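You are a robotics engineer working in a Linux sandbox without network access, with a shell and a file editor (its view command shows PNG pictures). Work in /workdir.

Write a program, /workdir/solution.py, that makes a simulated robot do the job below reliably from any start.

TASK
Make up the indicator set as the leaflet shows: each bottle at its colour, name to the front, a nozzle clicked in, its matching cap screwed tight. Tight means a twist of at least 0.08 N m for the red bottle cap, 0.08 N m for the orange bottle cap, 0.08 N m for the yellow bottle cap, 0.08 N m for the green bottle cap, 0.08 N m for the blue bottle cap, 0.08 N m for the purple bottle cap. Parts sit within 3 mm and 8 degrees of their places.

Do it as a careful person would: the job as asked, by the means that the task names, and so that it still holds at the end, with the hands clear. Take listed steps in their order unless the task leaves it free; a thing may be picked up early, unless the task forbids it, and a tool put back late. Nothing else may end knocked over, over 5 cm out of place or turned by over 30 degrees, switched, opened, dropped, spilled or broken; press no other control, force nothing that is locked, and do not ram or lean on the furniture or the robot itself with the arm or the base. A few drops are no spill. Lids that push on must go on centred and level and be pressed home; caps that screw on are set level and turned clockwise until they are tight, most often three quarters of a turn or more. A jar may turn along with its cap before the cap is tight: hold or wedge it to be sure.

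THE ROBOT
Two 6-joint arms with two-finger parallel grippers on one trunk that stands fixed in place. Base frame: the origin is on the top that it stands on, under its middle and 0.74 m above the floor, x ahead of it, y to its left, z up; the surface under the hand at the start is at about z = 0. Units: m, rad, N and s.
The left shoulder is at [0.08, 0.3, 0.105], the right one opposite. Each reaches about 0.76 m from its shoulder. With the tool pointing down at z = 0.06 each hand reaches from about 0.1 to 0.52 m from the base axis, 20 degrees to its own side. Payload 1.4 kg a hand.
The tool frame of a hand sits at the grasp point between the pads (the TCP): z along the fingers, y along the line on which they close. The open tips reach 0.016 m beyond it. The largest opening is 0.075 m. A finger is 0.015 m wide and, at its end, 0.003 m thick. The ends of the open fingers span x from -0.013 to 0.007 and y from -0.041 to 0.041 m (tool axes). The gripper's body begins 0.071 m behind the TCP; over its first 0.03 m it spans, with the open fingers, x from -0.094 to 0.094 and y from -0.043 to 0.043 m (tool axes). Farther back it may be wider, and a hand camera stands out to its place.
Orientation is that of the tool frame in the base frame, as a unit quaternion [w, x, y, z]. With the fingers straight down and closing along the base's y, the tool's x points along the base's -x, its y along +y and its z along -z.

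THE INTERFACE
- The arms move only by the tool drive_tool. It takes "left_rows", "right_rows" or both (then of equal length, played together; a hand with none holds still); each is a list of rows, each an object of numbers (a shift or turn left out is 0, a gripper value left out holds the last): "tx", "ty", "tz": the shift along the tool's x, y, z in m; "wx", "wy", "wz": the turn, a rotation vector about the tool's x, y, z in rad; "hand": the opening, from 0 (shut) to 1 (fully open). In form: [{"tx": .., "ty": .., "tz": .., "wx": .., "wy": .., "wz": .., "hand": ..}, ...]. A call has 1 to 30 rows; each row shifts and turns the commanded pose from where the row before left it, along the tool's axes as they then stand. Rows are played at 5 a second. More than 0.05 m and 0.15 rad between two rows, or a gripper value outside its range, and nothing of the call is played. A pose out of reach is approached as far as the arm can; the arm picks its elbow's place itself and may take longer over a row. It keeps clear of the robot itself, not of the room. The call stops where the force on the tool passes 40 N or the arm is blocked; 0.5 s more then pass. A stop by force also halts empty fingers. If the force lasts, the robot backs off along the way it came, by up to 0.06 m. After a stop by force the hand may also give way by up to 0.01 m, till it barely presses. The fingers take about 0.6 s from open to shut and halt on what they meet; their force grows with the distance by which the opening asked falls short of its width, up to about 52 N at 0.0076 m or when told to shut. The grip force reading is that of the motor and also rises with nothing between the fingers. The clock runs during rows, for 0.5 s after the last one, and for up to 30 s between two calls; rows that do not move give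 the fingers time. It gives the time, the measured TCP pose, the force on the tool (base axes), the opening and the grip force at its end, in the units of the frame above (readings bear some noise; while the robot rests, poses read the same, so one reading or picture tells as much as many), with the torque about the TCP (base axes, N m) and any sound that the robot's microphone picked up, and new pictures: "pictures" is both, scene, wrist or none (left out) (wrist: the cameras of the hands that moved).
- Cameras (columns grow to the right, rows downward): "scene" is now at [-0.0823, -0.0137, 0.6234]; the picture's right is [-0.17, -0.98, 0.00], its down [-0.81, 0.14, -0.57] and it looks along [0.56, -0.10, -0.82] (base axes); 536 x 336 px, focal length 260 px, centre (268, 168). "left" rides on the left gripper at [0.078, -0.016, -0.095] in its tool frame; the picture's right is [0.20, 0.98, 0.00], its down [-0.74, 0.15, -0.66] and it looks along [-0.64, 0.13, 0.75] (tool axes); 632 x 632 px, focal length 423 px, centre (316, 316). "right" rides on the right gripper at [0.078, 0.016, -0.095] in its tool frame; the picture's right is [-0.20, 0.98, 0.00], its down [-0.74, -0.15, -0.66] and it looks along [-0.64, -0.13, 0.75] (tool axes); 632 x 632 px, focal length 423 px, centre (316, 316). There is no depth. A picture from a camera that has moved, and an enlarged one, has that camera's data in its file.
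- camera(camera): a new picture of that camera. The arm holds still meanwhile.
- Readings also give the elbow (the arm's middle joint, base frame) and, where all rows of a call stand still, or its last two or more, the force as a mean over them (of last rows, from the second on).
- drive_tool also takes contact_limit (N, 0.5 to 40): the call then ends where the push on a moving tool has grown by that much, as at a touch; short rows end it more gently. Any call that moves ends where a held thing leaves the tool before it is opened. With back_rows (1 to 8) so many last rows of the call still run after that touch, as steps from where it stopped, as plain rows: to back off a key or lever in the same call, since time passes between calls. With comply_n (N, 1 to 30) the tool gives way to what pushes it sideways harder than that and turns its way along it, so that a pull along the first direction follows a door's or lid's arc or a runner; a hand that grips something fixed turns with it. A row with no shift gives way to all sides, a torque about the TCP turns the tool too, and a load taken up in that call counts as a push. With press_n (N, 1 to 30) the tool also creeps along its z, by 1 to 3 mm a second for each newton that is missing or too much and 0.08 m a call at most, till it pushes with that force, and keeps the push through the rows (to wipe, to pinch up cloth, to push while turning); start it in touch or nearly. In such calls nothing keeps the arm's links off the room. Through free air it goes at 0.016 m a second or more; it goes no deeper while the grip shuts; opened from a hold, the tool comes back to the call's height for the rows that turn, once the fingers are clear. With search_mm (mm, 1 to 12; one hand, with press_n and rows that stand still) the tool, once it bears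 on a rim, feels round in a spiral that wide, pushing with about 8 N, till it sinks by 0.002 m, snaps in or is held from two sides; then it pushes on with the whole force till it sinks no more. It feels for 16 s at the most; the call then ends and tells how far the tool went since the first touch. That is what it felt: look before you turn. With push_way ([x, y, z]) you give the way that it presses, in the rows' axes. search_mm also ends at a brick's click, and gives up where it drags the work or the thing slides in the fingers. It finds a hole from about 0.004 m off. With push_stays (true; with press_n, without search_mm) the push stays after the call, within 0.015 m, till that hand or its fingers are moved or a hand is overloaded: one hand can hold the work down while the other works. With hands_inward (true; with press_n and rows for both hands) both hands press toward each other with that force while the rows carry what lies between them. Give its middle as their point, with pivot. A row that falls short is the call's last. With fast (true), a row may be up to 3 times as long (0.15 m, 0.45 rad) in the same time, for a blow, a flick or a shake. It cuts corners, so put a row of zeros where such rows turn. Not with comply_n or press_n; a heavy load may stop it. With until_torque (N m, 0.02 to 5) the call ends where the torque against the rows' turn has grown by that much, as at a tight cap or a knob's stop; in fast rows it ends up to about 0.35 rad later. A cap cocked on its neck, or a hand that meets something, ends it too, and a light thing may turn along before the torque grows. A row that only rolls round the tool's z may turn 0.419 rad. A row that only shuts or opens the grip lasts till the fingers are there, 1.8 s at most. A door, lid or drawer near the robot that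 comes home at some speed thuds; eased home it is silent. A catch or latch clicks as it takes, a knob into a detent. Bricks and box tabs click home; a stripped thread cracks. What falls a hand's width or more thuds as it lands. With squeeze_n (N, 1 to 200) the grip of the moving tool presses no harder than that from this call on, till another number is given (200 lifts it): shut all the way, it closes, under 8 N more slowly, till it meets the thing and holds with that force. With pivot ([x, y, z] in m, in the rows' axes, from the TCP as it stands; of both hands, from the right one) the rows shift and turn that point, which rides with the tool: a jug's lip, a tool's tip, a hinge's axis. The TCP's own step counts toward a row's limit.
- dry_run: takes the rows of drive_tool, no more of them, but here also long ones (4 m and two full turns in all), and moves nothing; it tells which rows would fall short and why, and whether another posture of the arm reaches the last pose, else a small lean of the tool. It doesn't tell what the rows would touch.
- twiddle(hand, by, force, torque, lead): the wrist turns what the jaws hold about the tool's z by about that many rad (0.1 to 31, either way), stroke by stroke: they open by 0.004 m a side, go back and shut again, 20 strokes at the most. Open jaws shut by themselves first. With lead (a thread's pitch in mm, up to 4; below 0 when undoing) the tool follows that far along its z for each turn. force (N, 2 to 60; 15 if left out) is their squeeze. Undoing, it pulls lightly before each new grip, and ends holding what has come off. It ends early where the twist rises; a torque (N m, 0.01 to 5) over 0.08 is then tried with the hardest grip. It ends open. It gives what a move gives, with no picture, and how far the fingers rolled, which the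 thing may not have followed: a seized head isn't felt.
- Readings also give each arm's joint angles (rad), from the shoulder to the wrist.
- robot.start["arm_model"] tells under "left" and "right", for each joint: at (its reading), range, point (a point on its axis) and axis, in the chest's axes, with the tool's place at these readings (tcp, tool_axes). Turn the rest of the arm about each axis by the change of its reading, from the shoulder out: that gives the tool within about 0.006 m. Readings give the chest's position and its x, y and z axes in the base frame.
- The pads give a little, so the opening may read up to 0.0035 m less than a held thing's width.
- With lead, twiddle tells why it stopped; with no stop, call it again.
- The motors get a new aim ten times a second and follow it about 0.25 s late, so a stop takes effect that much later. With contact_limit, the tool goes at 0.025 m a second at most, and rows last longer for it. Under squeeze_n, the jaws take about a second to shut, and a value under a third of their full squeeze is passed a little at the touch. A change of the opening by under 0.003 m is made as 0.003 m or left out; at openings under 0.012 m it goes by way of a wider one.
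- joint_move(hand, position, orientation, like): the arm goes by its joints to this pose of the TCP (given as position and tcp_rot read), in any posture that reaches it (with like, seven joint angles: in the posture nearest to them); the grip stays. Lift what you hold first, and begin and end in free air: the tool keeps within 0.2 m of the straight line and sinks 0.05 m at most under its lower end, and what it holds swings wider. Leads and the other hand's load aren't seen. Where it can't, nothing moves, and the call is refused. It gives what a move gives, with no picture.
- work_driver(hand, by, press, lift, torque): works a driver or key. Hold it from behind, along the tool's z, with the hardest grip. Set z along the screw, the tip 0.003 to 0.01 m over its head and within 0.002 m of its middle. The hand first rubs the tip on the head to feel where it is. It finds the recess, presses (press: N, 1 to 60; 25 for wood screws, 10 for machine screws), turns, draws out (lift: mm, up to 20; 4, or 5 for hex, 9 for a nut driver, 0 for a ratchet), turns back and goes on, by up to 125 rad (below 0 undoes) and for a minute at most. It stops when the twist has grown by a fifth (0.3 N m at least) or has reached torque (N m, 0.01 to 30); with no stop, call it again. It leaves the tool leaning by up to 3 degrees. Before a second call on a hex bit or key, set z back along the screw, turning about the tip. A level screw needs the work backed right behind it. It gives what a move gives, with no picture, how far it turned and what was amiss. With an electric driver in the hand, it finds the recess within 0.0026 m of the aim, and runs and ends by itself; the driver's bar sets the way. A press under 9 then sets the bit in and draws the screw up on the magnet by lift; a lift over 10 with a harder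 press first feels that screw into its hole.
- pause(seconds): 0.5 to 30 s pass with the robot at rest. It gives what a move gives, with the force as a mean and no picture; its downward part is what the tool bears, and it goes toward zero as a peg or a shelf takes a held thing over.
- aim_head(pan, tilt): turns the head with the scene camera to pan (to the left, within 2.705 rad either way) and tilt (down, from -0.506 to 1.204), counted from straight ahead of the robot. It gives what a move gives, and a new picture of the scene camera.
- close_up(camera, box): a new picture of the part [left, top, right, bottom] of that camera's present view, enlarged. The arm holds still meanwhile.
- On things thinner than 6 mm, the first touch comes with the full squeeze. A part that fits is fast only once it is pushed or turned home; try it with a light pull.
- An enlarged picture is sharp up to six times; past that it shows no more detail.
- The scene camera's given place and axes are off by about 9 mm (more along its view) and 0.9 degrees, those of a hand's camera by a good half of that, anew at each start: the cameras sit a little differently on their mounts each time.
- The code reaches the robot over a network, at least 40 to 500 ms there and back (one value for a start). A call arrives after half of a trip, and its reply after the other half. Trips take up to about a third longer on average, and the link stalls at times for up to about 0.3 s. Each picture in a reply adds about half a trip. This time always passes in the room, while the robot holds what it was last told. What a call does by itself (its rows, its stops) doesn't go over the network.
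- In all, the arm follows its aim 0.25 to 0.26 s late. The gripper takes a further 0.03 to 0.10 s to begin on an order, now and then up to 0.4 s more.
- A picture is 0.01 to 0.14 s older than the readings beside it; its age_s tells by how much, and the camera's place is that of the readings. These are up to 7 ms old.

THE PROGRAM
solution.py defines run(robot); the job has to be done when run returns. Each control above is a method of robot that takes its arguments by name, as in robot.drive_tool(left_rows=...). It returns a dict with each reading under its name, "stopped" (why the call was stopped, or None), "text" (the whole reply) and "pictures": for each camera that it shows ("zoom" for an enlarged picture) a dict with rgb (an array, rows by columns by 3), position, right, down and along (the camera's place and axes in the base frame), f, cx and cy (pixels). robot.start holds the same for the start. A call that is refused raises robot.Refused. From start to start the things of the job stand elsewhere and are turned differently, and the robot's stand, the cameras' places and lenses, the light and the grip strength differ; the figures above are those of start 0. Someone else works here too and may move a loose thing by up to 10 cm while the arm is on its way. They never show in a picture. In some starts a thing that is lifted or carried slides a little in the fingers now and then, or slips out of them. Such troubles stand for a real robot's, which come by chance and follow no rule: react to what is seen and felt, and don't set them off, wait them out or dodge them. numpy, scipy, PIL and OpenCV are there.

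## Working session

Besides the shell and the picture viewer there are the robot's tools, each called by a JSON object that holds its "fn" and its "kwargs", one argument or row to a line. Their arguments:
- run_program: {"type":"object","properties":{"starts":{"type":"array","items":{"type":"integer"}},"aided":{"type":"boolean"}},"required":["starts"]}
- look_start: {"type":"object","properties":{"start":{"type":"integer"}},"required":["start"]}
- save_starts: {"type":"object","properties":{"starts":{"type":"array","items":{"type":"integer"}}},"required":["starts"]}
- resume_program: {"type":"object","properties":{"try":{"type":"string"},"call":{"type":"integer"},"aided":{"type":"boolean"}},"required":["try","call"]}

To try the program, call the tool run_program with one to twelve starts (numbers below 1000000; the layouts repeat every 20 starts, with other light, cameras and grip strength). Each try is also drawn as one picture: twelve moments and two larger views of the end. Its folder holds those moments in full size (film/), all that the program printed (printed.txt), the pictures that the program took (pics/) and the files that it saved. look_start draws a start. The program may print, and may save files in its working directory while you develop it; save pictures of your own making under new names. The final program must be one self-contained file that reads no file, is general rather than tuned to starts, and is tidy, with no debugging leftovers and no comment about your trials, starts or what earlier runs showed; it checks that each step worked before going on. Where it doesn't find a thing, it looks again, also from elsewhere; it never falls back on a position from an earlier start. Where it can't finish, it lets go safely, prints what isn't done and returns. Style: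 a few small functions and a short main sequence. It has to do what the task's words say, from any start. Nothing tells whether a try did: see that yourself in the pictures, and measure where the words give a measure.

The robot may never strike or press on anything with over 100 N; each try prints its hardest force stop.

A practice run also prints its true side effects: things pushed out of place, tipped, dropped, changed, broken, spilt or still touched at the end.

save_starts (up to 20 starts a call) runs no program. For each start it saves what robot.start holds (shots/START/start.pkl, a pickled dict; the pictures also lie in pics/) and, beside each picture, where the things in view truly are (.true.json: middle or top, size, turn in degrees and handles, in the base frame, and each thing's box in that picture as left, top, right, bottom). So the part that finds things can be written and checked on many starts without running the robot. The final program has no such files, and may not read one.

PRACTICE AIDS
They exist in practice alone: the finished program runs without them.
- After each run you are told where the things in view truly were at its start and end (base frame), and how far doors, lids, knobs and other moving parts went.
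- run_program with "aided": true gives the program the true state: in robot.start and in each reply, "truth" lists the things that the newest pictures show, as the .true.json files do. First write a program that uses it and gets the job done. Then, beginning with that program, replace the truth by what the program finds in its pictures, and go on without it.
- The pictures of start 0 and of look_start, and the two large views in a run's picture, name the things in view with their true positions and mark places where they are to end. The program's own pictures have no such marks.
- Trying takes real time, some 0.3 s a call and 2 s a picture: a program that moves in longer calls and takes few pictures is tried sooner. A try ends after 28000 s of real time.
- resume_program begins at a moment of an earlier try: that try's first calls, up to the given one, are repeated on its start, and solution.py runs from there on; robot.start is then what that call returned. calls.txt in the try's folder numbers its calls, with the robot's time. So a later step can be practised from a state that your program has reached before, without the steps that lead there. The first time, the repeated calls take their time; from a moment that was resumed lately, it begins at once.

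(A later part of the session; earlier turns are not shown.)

```bash
cd /workdir && wc -l src/*.py && cat src/a_geo.py src/b_shapes.py
```

```text
  126 src/a_geo.py
   74 src/b_shapes.py
  257 src/c_vision.py
   60 src/d_room.py
  224 src/e_arm.py
  248 src/f_bench.py
  127 src/g_look.py
  198 src/h_carry.py
   14 src/i_steps.py
    7 src/z_main.py
 1335 total
"""Make up the indicator set: bottles into the rack, nozzles into the bottles, caps screwed on.

Poses are 4x4 matrices in the base frame. A part's frame has its origin under its middle and z along
its axis; a bottle's name faces its -x. The parts' outlines are fitted to the camera pictures, the arms
are calibrated on the rack, and every grip and every fitting is checked before the next step.
"""
import copy
import itertools
from dataclasses import dataclass, field

import cv2
import numpy as np
from scipy.optimize import least_squares
from scipy.spatial.transform import Rotation

# ---------------------------------------------------------------- geometry

X, Y, Z = np.eye(3)
MM, DEG = 0.001, np.pi / 180


def shift(x=0.0, y=0.0, z=0.0):
    """Translation(s); the arguments may be arrays."""
    x, y, z = np.broadcast_arrays(x, y, z)
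    T = np.tile(np.eye(4), x.shape + (1, 1))
    T[..., :3, 3] = np.stack([x, y, z], -1)
    return T


def turn(axis, angle):
    """Rotation(s) about the coordinate axis 0, 1 or 2."""
    T = np.tile(np.eye(4), np.shape(angle) + (1, 1))
    i, j = (axis + 1) % 3, (axis + 2) % 3
    T[..., i, i] = T[..., j, j] = np.cos(angle)
    T[..., j, i], T[..., i, j] = np.sin(angle), -np.sin(angle)
    return T


def twist(d):
    """The pose of a shift d[:3] with a rotation vector d[3:]."""
    T = shift(*d[:3])
    T[:3, :3] = cv2.Rodrigues(np.array(d[3:6], float))[0]
    return T


def untwist(T):
    return np.concatenate([T[..., :3, 3], Rotation.from_matrix(T[..., :3, :3]).as_rotvec()], -1)


def apply(T, points):
    return points @ np.swapaxes(T[..., :3, :3], -1, -2) + T[..., None, :3, 3]


def unit(v):
    return v / (np.linalg.norm(v, axis=-1, keepdims=True) + 1e-12)


def ramp(value, low, high):
    return np.clip((value - low) / (high - low), 0, 1)


def at(T):
    return T[..., :3, 3]


def apart(A, B):
    return np.linalg.norm(at(A) - at(B), axis=-1)


def lean(T):
    return np.arccos(np.clip(T[..., 2, 2], -1, 1))


def heading(v):
    return np.arctan2(v[..., 1], v[..., 0])


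inv = np.linalg.inv
DOWN = turn(1, np.pi)

# ---------------------------------------------------------------- arm kinematics

SIDE = {"left": 1, "right": -1}
UPPER_ARM, FOREARM, FOREARM_BEND, WRIST = 0.264, 0.2522, 0.2404, 0.074
SHOULDER, HAND = shift(0.02, 0, 0.105), shift(0.044, 0, 0.1663)
JOINT_LOW = np.array([-1.9, -1.2, 0.3, -1.535, -1.3, -2.059])
JOINT_HIGH = np.array([1.9, 1.9, 3.0, 1.535, 1.3, 2.059])


def arm_base(side):
    return shift(0.06, 0.3 * SIDE[side])


def arm_frames(side, q):
    """Frames of shoulder, elbow, wrist, hand and TCP for joint angles q (..., 6)."""
    shoulder = arm_base(side) @ turn(2, q[..., 0]) @ SHOULDER @ turn(1, q[..., 1])
    elbow = shoulder @ shift(z=UPPER_ARM) @ turn(1, q[..., 2] - FOREARM_BEND)
    wrist = elbow @ shift(z=FOREARM) @ turn(1, q[..., 3] + FOREARM_BEND)
    hand = wrist @ shift(z=WRIST) @ turn(0, q[..., 4]) @ turn(2, q[..., 5])
    return shoulder, elbow, wrist, hand, hand @ HAND


def forward(side, q):
    return arm_frames(side, q)[-1]


def inverse(side, T):
    """Joint angles for TCP poses; NaN out of reach."""
    hand = inv(arm_base(side)) @ T @ inv(HAND)
    yaw = heading(at(hand))
    hand = inv(SHOULDER) @ turn(2, -yaw) @ hand
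    pitch = np.arctan2(hand[..., 0, 2], hand[..., 2, 2]) % (2 * np.pi)
    swing = -np.arcsin(np.clip(hand[..., 1, 2], -1, 1))
    roll = heading((turn(0, -swing) @ turn(1, -pitch) @ hand)[..., :3, 0])
    r, z = hand[..., 0, 3] - WRIST * np.sin(pitch), hand[..., 2, 3] - WRIST * np.cos(pitch)
    cosine = (r * r + z * z - UPPER_ARM ** 2 - FOREARM ** 2) / (2 * UPPER_ARM * FOREARM)
    bend = np.arccos(np.where(abs(cosine) < 1, cosine, np.nan))
    upper = np.arctan2(r, z) - np.arctan2(FOREARM * np.sin(bend), UPPER_ARM + FOREARM * cosine)
    elbow = bend + FOREARM_BEND
    return np.stack([yaw, upper, elbow, pitch - upper - elbow, swing, roll], -1)


def joint_room(q):
    """The angle left to the nearest joint limit."""
    return np.nan_to_num(np.minimum(q - JOINT_LOW, JOINT_HIGH - q).min(-1), nan=-1)


# ---------------------------------------------------------------- the things' shapes

COLOURS = ["red", "orange", "yellow", "green", "blue", "purple"]
HUES = {"red": (1, 9), "orange": (21, 8), "yellow": (46, 10), "green": (142, 28), "blue": (221, 16),
        "purple": (277, 22), "amber": (20, 12), "wood": (30, 8)}  # hue and its spread, degrees
RACK_TOP, SOCKET_FLOOR, SOCKET_PITCH = 0.022, 0.005, 0.058
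BLOCK_TOP, HOLE_PITCH = 0.016, 0.045
BOTTLE_TOP, STEM, COLLAR = 0.076, 0.008, 0.008
WIDTH = {"bottle": 0.032, "nozzle": 0.015, "cap": 0.025}
HEIGHT = {"bottle": BOTTLE_TOP, "nozzle": 0.031, "cap": 0.040}
LEAFLET_LEAN = turn(1, 26 * DEG)


@dataclass
class Piece:
    """A convex piece of a thing, told from its surroundings by one feature of the picture."""
    corners: np.ndarray
    feature: str
    normal: np.ndarray = None  # a flat piece shows only from this side
    weight: float = 1.0
    rim: str = None  # the feature to go by where the piece's edge is that of the whole thing


def rings(*profile):
    a = np.linspace(0, 2 * np.pi, 40, endpoint=False)
    return np.vstack([np.c_[r * np.cos(a), r * np.sin(a), 0 * a + z] for r, z in profile]) * MM


def squares(*profile):
    """Squares with rounded corners, from (half width, corner radius, height) in mm."""
    a = np.repeat(np.arange(4), 5) * np.pi / 2
    b = a + np.tile(np.linspace(0, np.pi / 2, 5), 4)
    corner = np.sqrt(2) * np.c_[np.cos(a + np.pi / 4), np.sin(a + np.pi / 4)]
    return np.vstack([np.c_[corner * (h - r) + r * np.c_[np.cos(b), np.sin(b)], 0 * a + z]
                      for h, r, z in profile]) * MM


def box(xs, ys, zs):
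    return np.array(list(itertools.product(xs, ys, zs))) * MM


def shape(kind, colour=None):
    if kind == "bottle":
        rim = colour + "|amber"
        return [Piece(squares((15.5, 5, 0), (15.5, 5, 17.3)), "amber", None, 0.4, rim),
                Piece(squares((16, 5, 17.3), (16, 5, 52)), colour + " sleeve", None, 1, rim),
                Piece(squares((15.8, 5, 52), (15.6, 5, 54.7), (8, 8, 63)), "amber", None, 0.4, rim),
                Piece(rings((8.8, 63), (8.8, 76)), "amber", None, 0.9, rim)]
    if kind == "cap":
        return [Piece(rings((12.6, 0), (12.6, 21.7), (7.1, 40)), colour)]
    if kind == "nozzle":
        return [Piece(rings(*profile), colour or "light")
                for profile in ([(5.4, 0), (5.6, 8)], [(7.5, 8), (7.5, 16)], [(4.3, 16), (1.6, 30.5)])]
    if kind == "block":
        return [Piece(box([-20, 20], [-135, 135], [0, 16]), "wood")]
    if kind == "leaflet":
        return [Piece(box([0], [-210, 210], [0, 297]), "paper", -X)]
    top = [RACK_TOP / MM]
    tags = [Piece(box([-44, -24], (2.5 - i) * SOCKET_PITCH / MM + np.array([-20, 20]), top), c, Z)
            for i, c in enumerate(COLOURS)]
    return tags + [Piece(box([-48, 26], [-178, 178], top), "light", Z, 0.5)]


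FINGER_EDGE = np.array([[-39.8, 0, -30], [-17.2, 0, 2.8], [-5.4, 0, 16], [5.2, 0, 16], [6.2, 2.4, 15.9],
                        [7.4, 6.6, -12.8], [8.5, 16.7, -40]]) * MM


def finger_pieces(opening):
    """Both fingers in the tool frame, each as its tip and its root."""
    tip = np.vstack([FINGER_EDGE[1:6], np.array([[-27.9, 0, -12.8], [7.4, 0, -12.8]]) * MM])
    root = np.vstack([tip[-3:], np.array([[-63.9, 0, -65], [9.5, 26, -65], [9.5, 0, -65]]) * MM])
    return [Piece((part + Y * opening / 2) * [1, s, 1], "dark") for s in (1, -1) for part in (tip, root)]
```

```bash
cd /workdir && cat src/c_vision.py src/d_room.py
```

```text
# ---------------------------------------------------------------- fitting outlines to pictures

def picture_pose(picture):
    T = shift(*picture["position"])
    T[:3, :3] = Rotation.from_matrix(np.array([picture[k] for k in ("right", "down", "along")]).T).as_matrix()
    return T


class View:
    """A picture with the pose of its camera, and a mask of what is open to view in it."""

    def __init__(self, picture, pose):
        self.rgb = np.asarray(picture["rgb"], np.float32)
        self.pose, self.f = pose, picture["f"]
        self.centre = np.array([picture["cx"], picture["cy"]]) - 0.5
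        self.open = np.ones(self.rgb.shape[:2], np.float32)
        self.features = {}

    def project(self, points):
        p = (points - at(self.pose)) @ self.pose[:3, :3]
        return p[..., :2] / np.maximum(p[..., 2:], 1e-3) * self.f + self.centre

    def on_level(self, uv, z):
        """Where the rays through the pixels uv meet the height z."""
        ray = np.append((uv - self.centre) / self.f, np.ones(np.shape(uv)[:-1] + (1,)), -1) @ self.pose[:3, :3].T
        return at(self.pose) + ray * (z - self.pose[2, 3]) / np.minimum(ray[..., 2:], -1e-3)

    def pixels_per_m(self, T):
        return self.f / max((at(T) - at(self.pose)) @ self.pose[:3, 2], 0.02)

    def without(self, bodies, margin=2):
        """This view with convex bodies, each given by its corners, masked out."""
        view = copy.copy(self)
        view.open = self.open.copy()
        for corners in bodies:
            ahead = corners[(corners - at(self.pose)) @ self.pose[:3, 2] > 0.02]
            if len(ahead):
                hull = cv2.convexHull(self.project(ahead).astype(np.int32))
                cv2.fillConvexPoly(view.open, hull, 0)
                cv2.polylines(view.open, [hull], True, 0, 2 * margin)
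        return view

    def feature(self, name):
        """An image that is higher by about 1 on a piece with this feature than beside it."""
        if name not in self.features:
            self.features[name] = self.make_feature(name).astype(np.float32)
        return self.features[name]

    def make_feature(self, name):
        if "|" in name:
            return np.maximum(*map(self.feature, name.split("|")))
        smooth = cv2.GaussianBlur(self.rgb, (0, 0), 0.8)
        if name == "hsv":
            return cv2.cvtColor(smooth, cv2.COLOR_RGB2HSV)
        if name in ("dark", "shaded"):
            return -np.log(smooth.min(2) + 8) / (0.4 if name == "dark" else 0.2)
        hue, saturation, value = np.moveaxis(self.feature("hsv"), -1, 0)
        if name == "light":
            return np.log(np.maximum(smooth.min(2), 40)) / 0.2
        if name == "paper":
            return cv2.morphologyEx(self.feature("light"), cv2.MORPH_CLOSE, np.ones((9, 9)))
        middle, spread = HUES[name.split()[0]]
        match = np.exp(-(((hue - middle + 180) % 360 - 180) / spread) ** 4) * ramp(value * saturation, 8, 18)
        if name == "orange sleeve":  # of the glass's hue, but more vivid
            return match * np.minimum(value * saturation / 40, 3)
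        return match * (ramp(saturation, 0.15, 0.35) if name == "amber" else ramp(saturation, 0.25, 0.45))


def sample(image, uv):
    """Bilinear samples of an image at pixels uv (..., 2); zero outside it."""
    flat = np.clip(uv, -99, 9999).reshape(-1, 2).astype(np.float32)
    maps = np.pad(flat, ((0, -len(flat) % 256 + 256), (0, 0))).reshape(-1, 256, 2)
    values = cv2.remap(image, maps, None, cv2.INTER_LINEAR)
    return values.reshape((-1,) + image.shape[2:])[:len(flat)].reshape(uv.shape[:-1] + image.shape[2:])


@dataclass
class Outline:
    points: np.ndarray  # in the thing's frame
    normals: np.ndarray  # outward, in the picture
    features: np.ndarray
    weights: np.ndarray


def outline(pieces, T, view, count=40):
    """Points along the visible outlines of a thing's pieces at the pose T."""
    eye = at(inv(T) @ view.pose)
    hulls = []
    for piece in pieces:
        if piece.normal is None or unit(eye - piece.corners.mean(0)) @ piece.normal > 0.1:
            uv = view.project(apply(T, piece.corners))
            order = cv2.convexHull(uv.astype(np.float32), returnPoints=False)[:, 0]
            order = np.append(order, order[0])
            step = np.diff(uv[order], axis=0)
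            hulls.append((piece, order, uv[order], step, unit(step[:, ::-1] * [1, -1])))
    parts = [(np.zeros((0, 3)), np.zeros((0, 2)), np.zeros(0, object), np.zeros(0))]
    for piece, order, uv, step, normals in hulls:
        length = np.append(0, np.cumsum(np.linalg.norm(step, axis=1)))
        n = int(count * np.clip(np.ptp(piece.corners, axis=0).max() / 0.035, 0.6, 4))
        place = np.interp((np.arange(n) + 0.5) / n * length[-1], length, np.arange(len(length)))
        i = np.minimum(place.astype(int), len(step) - 1)
        points = piece.corners[order[i]] + np.diff(piece.corners[order], axis=0)[i] * (place - i)[:, None]
        normal, keep = normals[i], np.ones(n, bool)
        features, weights = np.full(n, piece.rim or piece.feature, object), np.full(n, piece.weight)
        beyond = view.project(apply(T, points)) + normal * [[[1]], [[4]]]
        for other, _, other_uv, _, other_normals in hulls:
            if other is piece or other.normal is not None:
                continue
            inside, well_inside = ((beyond[:, :, None] - other_uv[:-1]) * other_normals).sum(3).max(2) < 0
            mine, its = piece.corners[:, 2].mean(), other.corners[:, 2].mean()
            if other.feature == piece.feature or (its - mine) * (eye[2] - (its + mine) / 2) > 0:
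                keep &= ~inside
                continue
            keep &= well_inside | ~inside
            plainer = max(piece, other, key=lambda p: p.weight)
            features[inside], weights[inside] = plainer.feature, plainer.weight
            normal[inside] = normals[i][inside] * (1 if plainer is piece else -1)
        parts.append((points[keep], normal[keep], features[keep], weights[keep]))
    return Outline(*map(np.concatenate, zip(*parts)))


def contrasts(view, line, uv, band):
    """How much more of each outline point's feature lies inside the pixels uv (points, n, 2) than outside,
    and whether both sides are open to view. A shaded thing may be lighter or darker than what is behind it."""
    sides = uv + band * np.array([-1, 1])[:, None, None, None] * line.normals[:, None]
    contrast = np.zeros(uv.shape[:-1], np.float32)
    for name in set(line.features):
        inner, outer = sample(view.feature(name), sides[:, line.features == name])
        contrast[line.features == name] = abs(inner - outer) if name == "shaded" else inner - outer
    return np.clip(contrast, -0.3, 1), (sample(view.open, sides) > 0.99).all(0)


def support(view, line, T, shifts, band):
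    """How well the picture shows the outline at T moved by each of the shifts: up to 1."""
    contrast, shown = contrasts(view, line, view.project(apply(T, line.points)[:, None] + shifts), band)
    weight = line.weights[:, None] * shown
    return (contrast * weight).sum(0) / np.maximum(weight.sum(0), 0.6 * line.weights.sum() + 1e-6)


def find_edges(view, line, T, reach):
    """The edge within reach pixels of each outline point: its pixel, and whether it is found or hidden."""
    uv = view.project(apply(T, line.points))
    steps = np.arange(-reach - 2, reach + 2.1, 0.5)
    track = uv[:, None] + line.normals[:, None] * steps[:, None]
    along = line.normals[:, None, ::-1] * [1, -1]
    colours = sum(sample(view.rgb, track + k * along) for k in (-1, 0, 1)) / 3
    slope = np.linalg.norm(np.gradient(cv2.GaussianBlur(colours, (5, 1), 0), axis=1), axis=2)
    contrast, shown = contrasts(view, line, track, 2)
    contrast = contrast.clip(0) * shown * (abs(steps) <= reach)
    peak = (slope >= np.roll(slope, 1, 1)) & (slope >= np.roll(slope, -1, 1))
    best = (np.sqrt(slope) * peak * contrast / (1 + (steps / reach) ** 2)).argmax(1).clip(1, len(steps) - 2)
    rows = np.arange(len(uv))
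    a, b, c = (slope[rows, best + k] for k in (-1, 0, 1))
    offset = steps[best] + 0.5 * np.clip((c - a) / (2 * (2 * b - a - c) + 1e-6), -1, 1)
    hidden = ~shown[:, len(steps) // 2]
    return uv + line.normals * offset[:, None], (contrast[rows, best] > 0.25) & ~hidden, hidden


@dataclass
class Fit:
    pose: np.ndarray
    score: float  # the share of the visible outline that lies on an edge
    shown: float  # the share of the outline that is visible
    information: np.ndarray = None


def fit(pieces, T, views, freedom, reach=4 * MM, tracer=outline):
    """Refine the pose T on the views' edges. The columns of freedom are its likely twists."""
    x = np.zeros(freedom.shape[1])
    for narrowing in (1, 0.7, 0.45, 0.3, 0.15, 0.1):
        pose, found = T @ twist(freedom @ x), []
        for view in views:
            line = tracer(pieces, pose, view)
            pixels = float(np.clip(np.ceil(reach * narrowing * view.pixels_per_m(pose)), 2, 40))
            if len(line.points):
                found.append((view, line, *find_edges(view, line, pose, pixels), pixels))
        if not found:
            return Fit(T, 0, 0)
        weights = np.concatenate([line.weights * ok for _, line, _, ok, _, _ in found])
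        scale = np.concatenate([np.full(len(ok), max(pixels / 4, 0.6)) for _, _, _, ok, _, pixels in found])

        def misses(x):
            moved = T @ twist(freedom @ x)
            return np.concatenate([((view.project(apply(moved, line.points)) - edges) * line.normals).sum(1)
                                   for view, line, edges, *_ in found])

        for _ in range(3):
            miss = misses(x)
            J = np.array([misses(x + 1e-3 * e) - miss for e in np.eye(len(x))]).T / 1e-3
            w = weights / (1 + (miss / scale) ** 2) ** 2 / (3 * scale) ** 2
            information = J.T @ (J * w[:, None])
            x = x - np.linalg.solve(information + np.eye(len(x)), J.T @ (miss * w) + x)
    everything = np.concatenate([line.weights for _, line, *_ in found])
    visible = everything[~np.concatenate([hidden for *_, hidden, _ in found])].sum()
    score = weights[abs(misses(x)) < max(1.5, 0.6 * MM * views[0].pixels_per_m(pose))].sum() / max(visible, 1)
    return Fit(T @ twist(freedom @ x), score, visible / everything.sum(), information)


def spread(shifts, turns):
    """A freedom with these deviations along (mm) and about (degrees) a thing's own axes."""
    return np.diag(np.r_[np.broadcast_to(shifts, 3) * MM, np.broadcast_to(turns, 3) * DEG])


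def spread_in(frame, T, shifts, turns):
    """A freedom for the pose T with deviations along and about the axes of another frame, about its origin."""
    F = inv(T) @ frame
    R = F[:3, :3]
    return np.block([[R, np.cross(at(F), R.T).T], [np.zeros((3, 3)), R]]) @ spread(shifts, turns)


def search(pieces, poses, view, radius, step):
    """The best supported of the poses, each slid over the table within the radius, and its support."""
    grid = np.arange(-radius, radius + 1e-6, step)
    shifts = np.array([(x, y, 0) for x in grid for y in grid])
    best = (-1, poses[0])
    for T in poses:
        line = outline(pieces, T, view, 20)
        if len(line.points):
            scores = support(view, line, T, shifts, max(1.5, 0.8 * step * view.pixels_per_m(T)))
            if scores.max() > best[0]:
                best = (scores.max(), shift(*shifts[scores.argmax()]) @ T)
    return best[::-1]


def finger_outline(opening, T, view):
    """The long edges that the fingers show to their own hand's camera."""
    points, normals = [], []
    for s, (i, n) in itertools.product((1, -1), [(0, 24), (1, 8), (3, 3), (4, 14), (5, 14)]):
        ends = (FINGER_EDGE[i:i + 2] + Y * opening / 2) * [1, s, 1]
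        points.append(np.linspace(*ends, n + 4)[2:-2])
        a, b = view.project(apply(T, ends))
        normals.append(np.tile(unit(b - a)[::-1] * [s, -s], (n, 1)))
    points = np.vstack(points)
    return Outline(points, np.vstack(normals), np.full(len(points), "dark"), np.ones(len(points)))


def nominal_mount(side):
    """The pose of a hand's camera in its tool frame, as built."""
    s = SIDE[side]
    right, along = unit(np.array([0.2027 * s, 0.9792, 0])), unit(np.array([-0.643, 0.1331 * s, 0.7542]))
    T = shift(0.078, -0.016 * s, -0.0955)
    T[:3, :3] = np.array([right, np.cross(along, right), along]).T
    return T


def fit_mount(side, pictures, opening):
    """Where a hand's camera really sits, from the fingers in its pictures."""
    views = [View(picture, nominal_mount(side)) for picture in pictures]
    line, middle = finger_outline(opening, np.eye(4), views[0]), np.zeros(3)
    for step in (3 * MM, 1.5 * MM, 0.7 * MM):
        shifts = middle + np.array(list(itertools.product(range(-7, 8), repeat=3))) * step
        middle = shifts[sum(support(v, line, np.eye(4), shifts, step * 3000) for v in views).argmax()]
    T = shift(*middle)
    found = fit(opening, T, views, spread_in(nominal_mount(side), T, 5, 0.4), 3 * MM, finger_outline)
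    return Fit(inv(found.pose) @ nominal_mount(side), found.score, found.shown)



# ---------------------------------------------------------------- the room that things and arms take

# Upright prisms as x range, y range, z range and corner radius in mm. The tops that the fingers work on
# lie a little low. The rack is screwed to the middle of its bench, so it also carries the bench's bounds.
PRISMS = {"bottle": [(-16, 16, -16, 16, 0, 58, 5), (-9, 9, -9, 9, 0, 70, 9)],
          "nozzle": [(-8, 8, -8, 8, 0, 16, 8), (-4, 4, -4, 4, 0, 31, 4)],
          "cap": [(-13, 13, -13, 13, 0, 40, 13)],
          "block": [(-20, 20, -135, 135, 0, 11, 0)],
          "leaflet": [(-12, 150, -220, 220, -100, 305, 0)],
          "rack": [(-48, 26, -190, 190, 0, 21, 0), (-999, 999, 585, 999, 0, 999, 0),
                   (-999, 999, -999, -640, 0, 999, 0), (450, 999, -999, 999, 0, 999, 0)],
          "pole": [(-55, 55, -55, 55, 0, 700, 55)],
          "arm foot": [(-50, 50, -50, 50, 0, 140, 50)],
          "parked arm": [(-60, 340, -80, 80, 125, 500, 50)]}
PART_BALLS = {"bottle": [(0, 0, 17, 19), (0, 0, 42, 20), (0, 0, 67, 11)],
              "nozzle": [(0, 0, 5, 5), (0, 0, 12, 8), (0, 0, 26, 4)],
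              "cap": [(0, 0, 12, 13), (0, 0, 30, 10)]}
FINGER_BALLS = np.array([(x, r, z, r) for z, r, low, n in [(14.7, 1.3, -5, 2), (5, 2, -13, 3), (-6, 3, -20, 3),
                                                           (-18, 4.5, -27, 4), (-32, 7.5, -34, 4), (-52, 12, -43, 3)]
                         for x in np.linspace(low, 6 - z / 20 - r, n)]) * MM
BODY_BALLS = np.array([(x, y, -86, 19) for x in (-80, -50, -20, 5) for y in (-33, 0, 33)]
                      + [(40, 0, -118, 25), (-44, 0, -130, 42), (-44, 0, -170, 42)]) * MM


def balls_at(T, balls):
    """Balls (n, 4) as centre and radius, moved to the poses T."""
    centres = apply(T, balls[:, :3])
    return np.concatenate([centres, np.broadcast_to(balls[:, 3:], centres.shape[:-1] + (1,))], -1)


def hand_balls(side, opening):
    fingers = FINGER_BALLS + [0, opening / 2, 0, 0]
    camera = [0.083, -0.016 * SIDE[side], -0.103, 0.033]
    return np.vstack([fingers, fingers * [1, -1, 1, 1], BODY_BALLS, camera])


def link_balls(shoulder, elbow, wrist):
    upper = [(0, 0, 0.185, 0.045), (0, 0, UPPER_ARM, 0.06)]
    fore = [(0, 0, z, 0.042) for z in (0.08, 0.14, 0.2)]
    return np.concatenate([balls_at(shoulder, np.array(upper)), balls_at(elbow, np.array(fore)),
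                           balls_at(wrist, np.array([(0, 0, 0, 0.045), (0, 0, 0.04, 0.042)]))], -2)


def clearance(balls, obstacles, enough=0.05, table=True):
    """The least gap between each set of balls (..., n, 4) and the obstacles, given as kind and pose."""
    flat = balls.reshape(-1, 4)
    gaps = np.minimum(flat[:, 2] - flat[:, 3] + (3 * MM if table else enough), enough)
    low, high = (np.ascontiguousarray((flat[:, :3] + s * (flat[:, 3:] + enough)).T) for s in (-1, 1))
    for kind, pose in obstacles:
        for prism in PRISMS[kind]:
            ends = apply(pose, box(prism[0:2], prism[2:4], prism[4:6]))
            near = np.flatnonzero(((low < ends.max(0)[:, None]) & (high > ends.min(0)[:, None])).all(0))
            bounds, corner = np.reshape(prism[:6], (3, 2)) * MM, prism[6] * MM
            out = abs(apply(inv(pose), flat[near, :3]) - bounds.mean(1)) - np.ptp(bounds, axis=1) / 2
            aside = np.linalg.norm(np.maximum(out[:, :2] + corner, 0), axis=1) - corner
            gap = np.hypot(np.maximum(aside, 0), np.maximum(out[:, 2], 0)) - flat[near, 3]
            gaps[near] = np.minimum(gaps[near], gap)
    return gaps.reshape(balls.shape[:-1]).min(-1)
```

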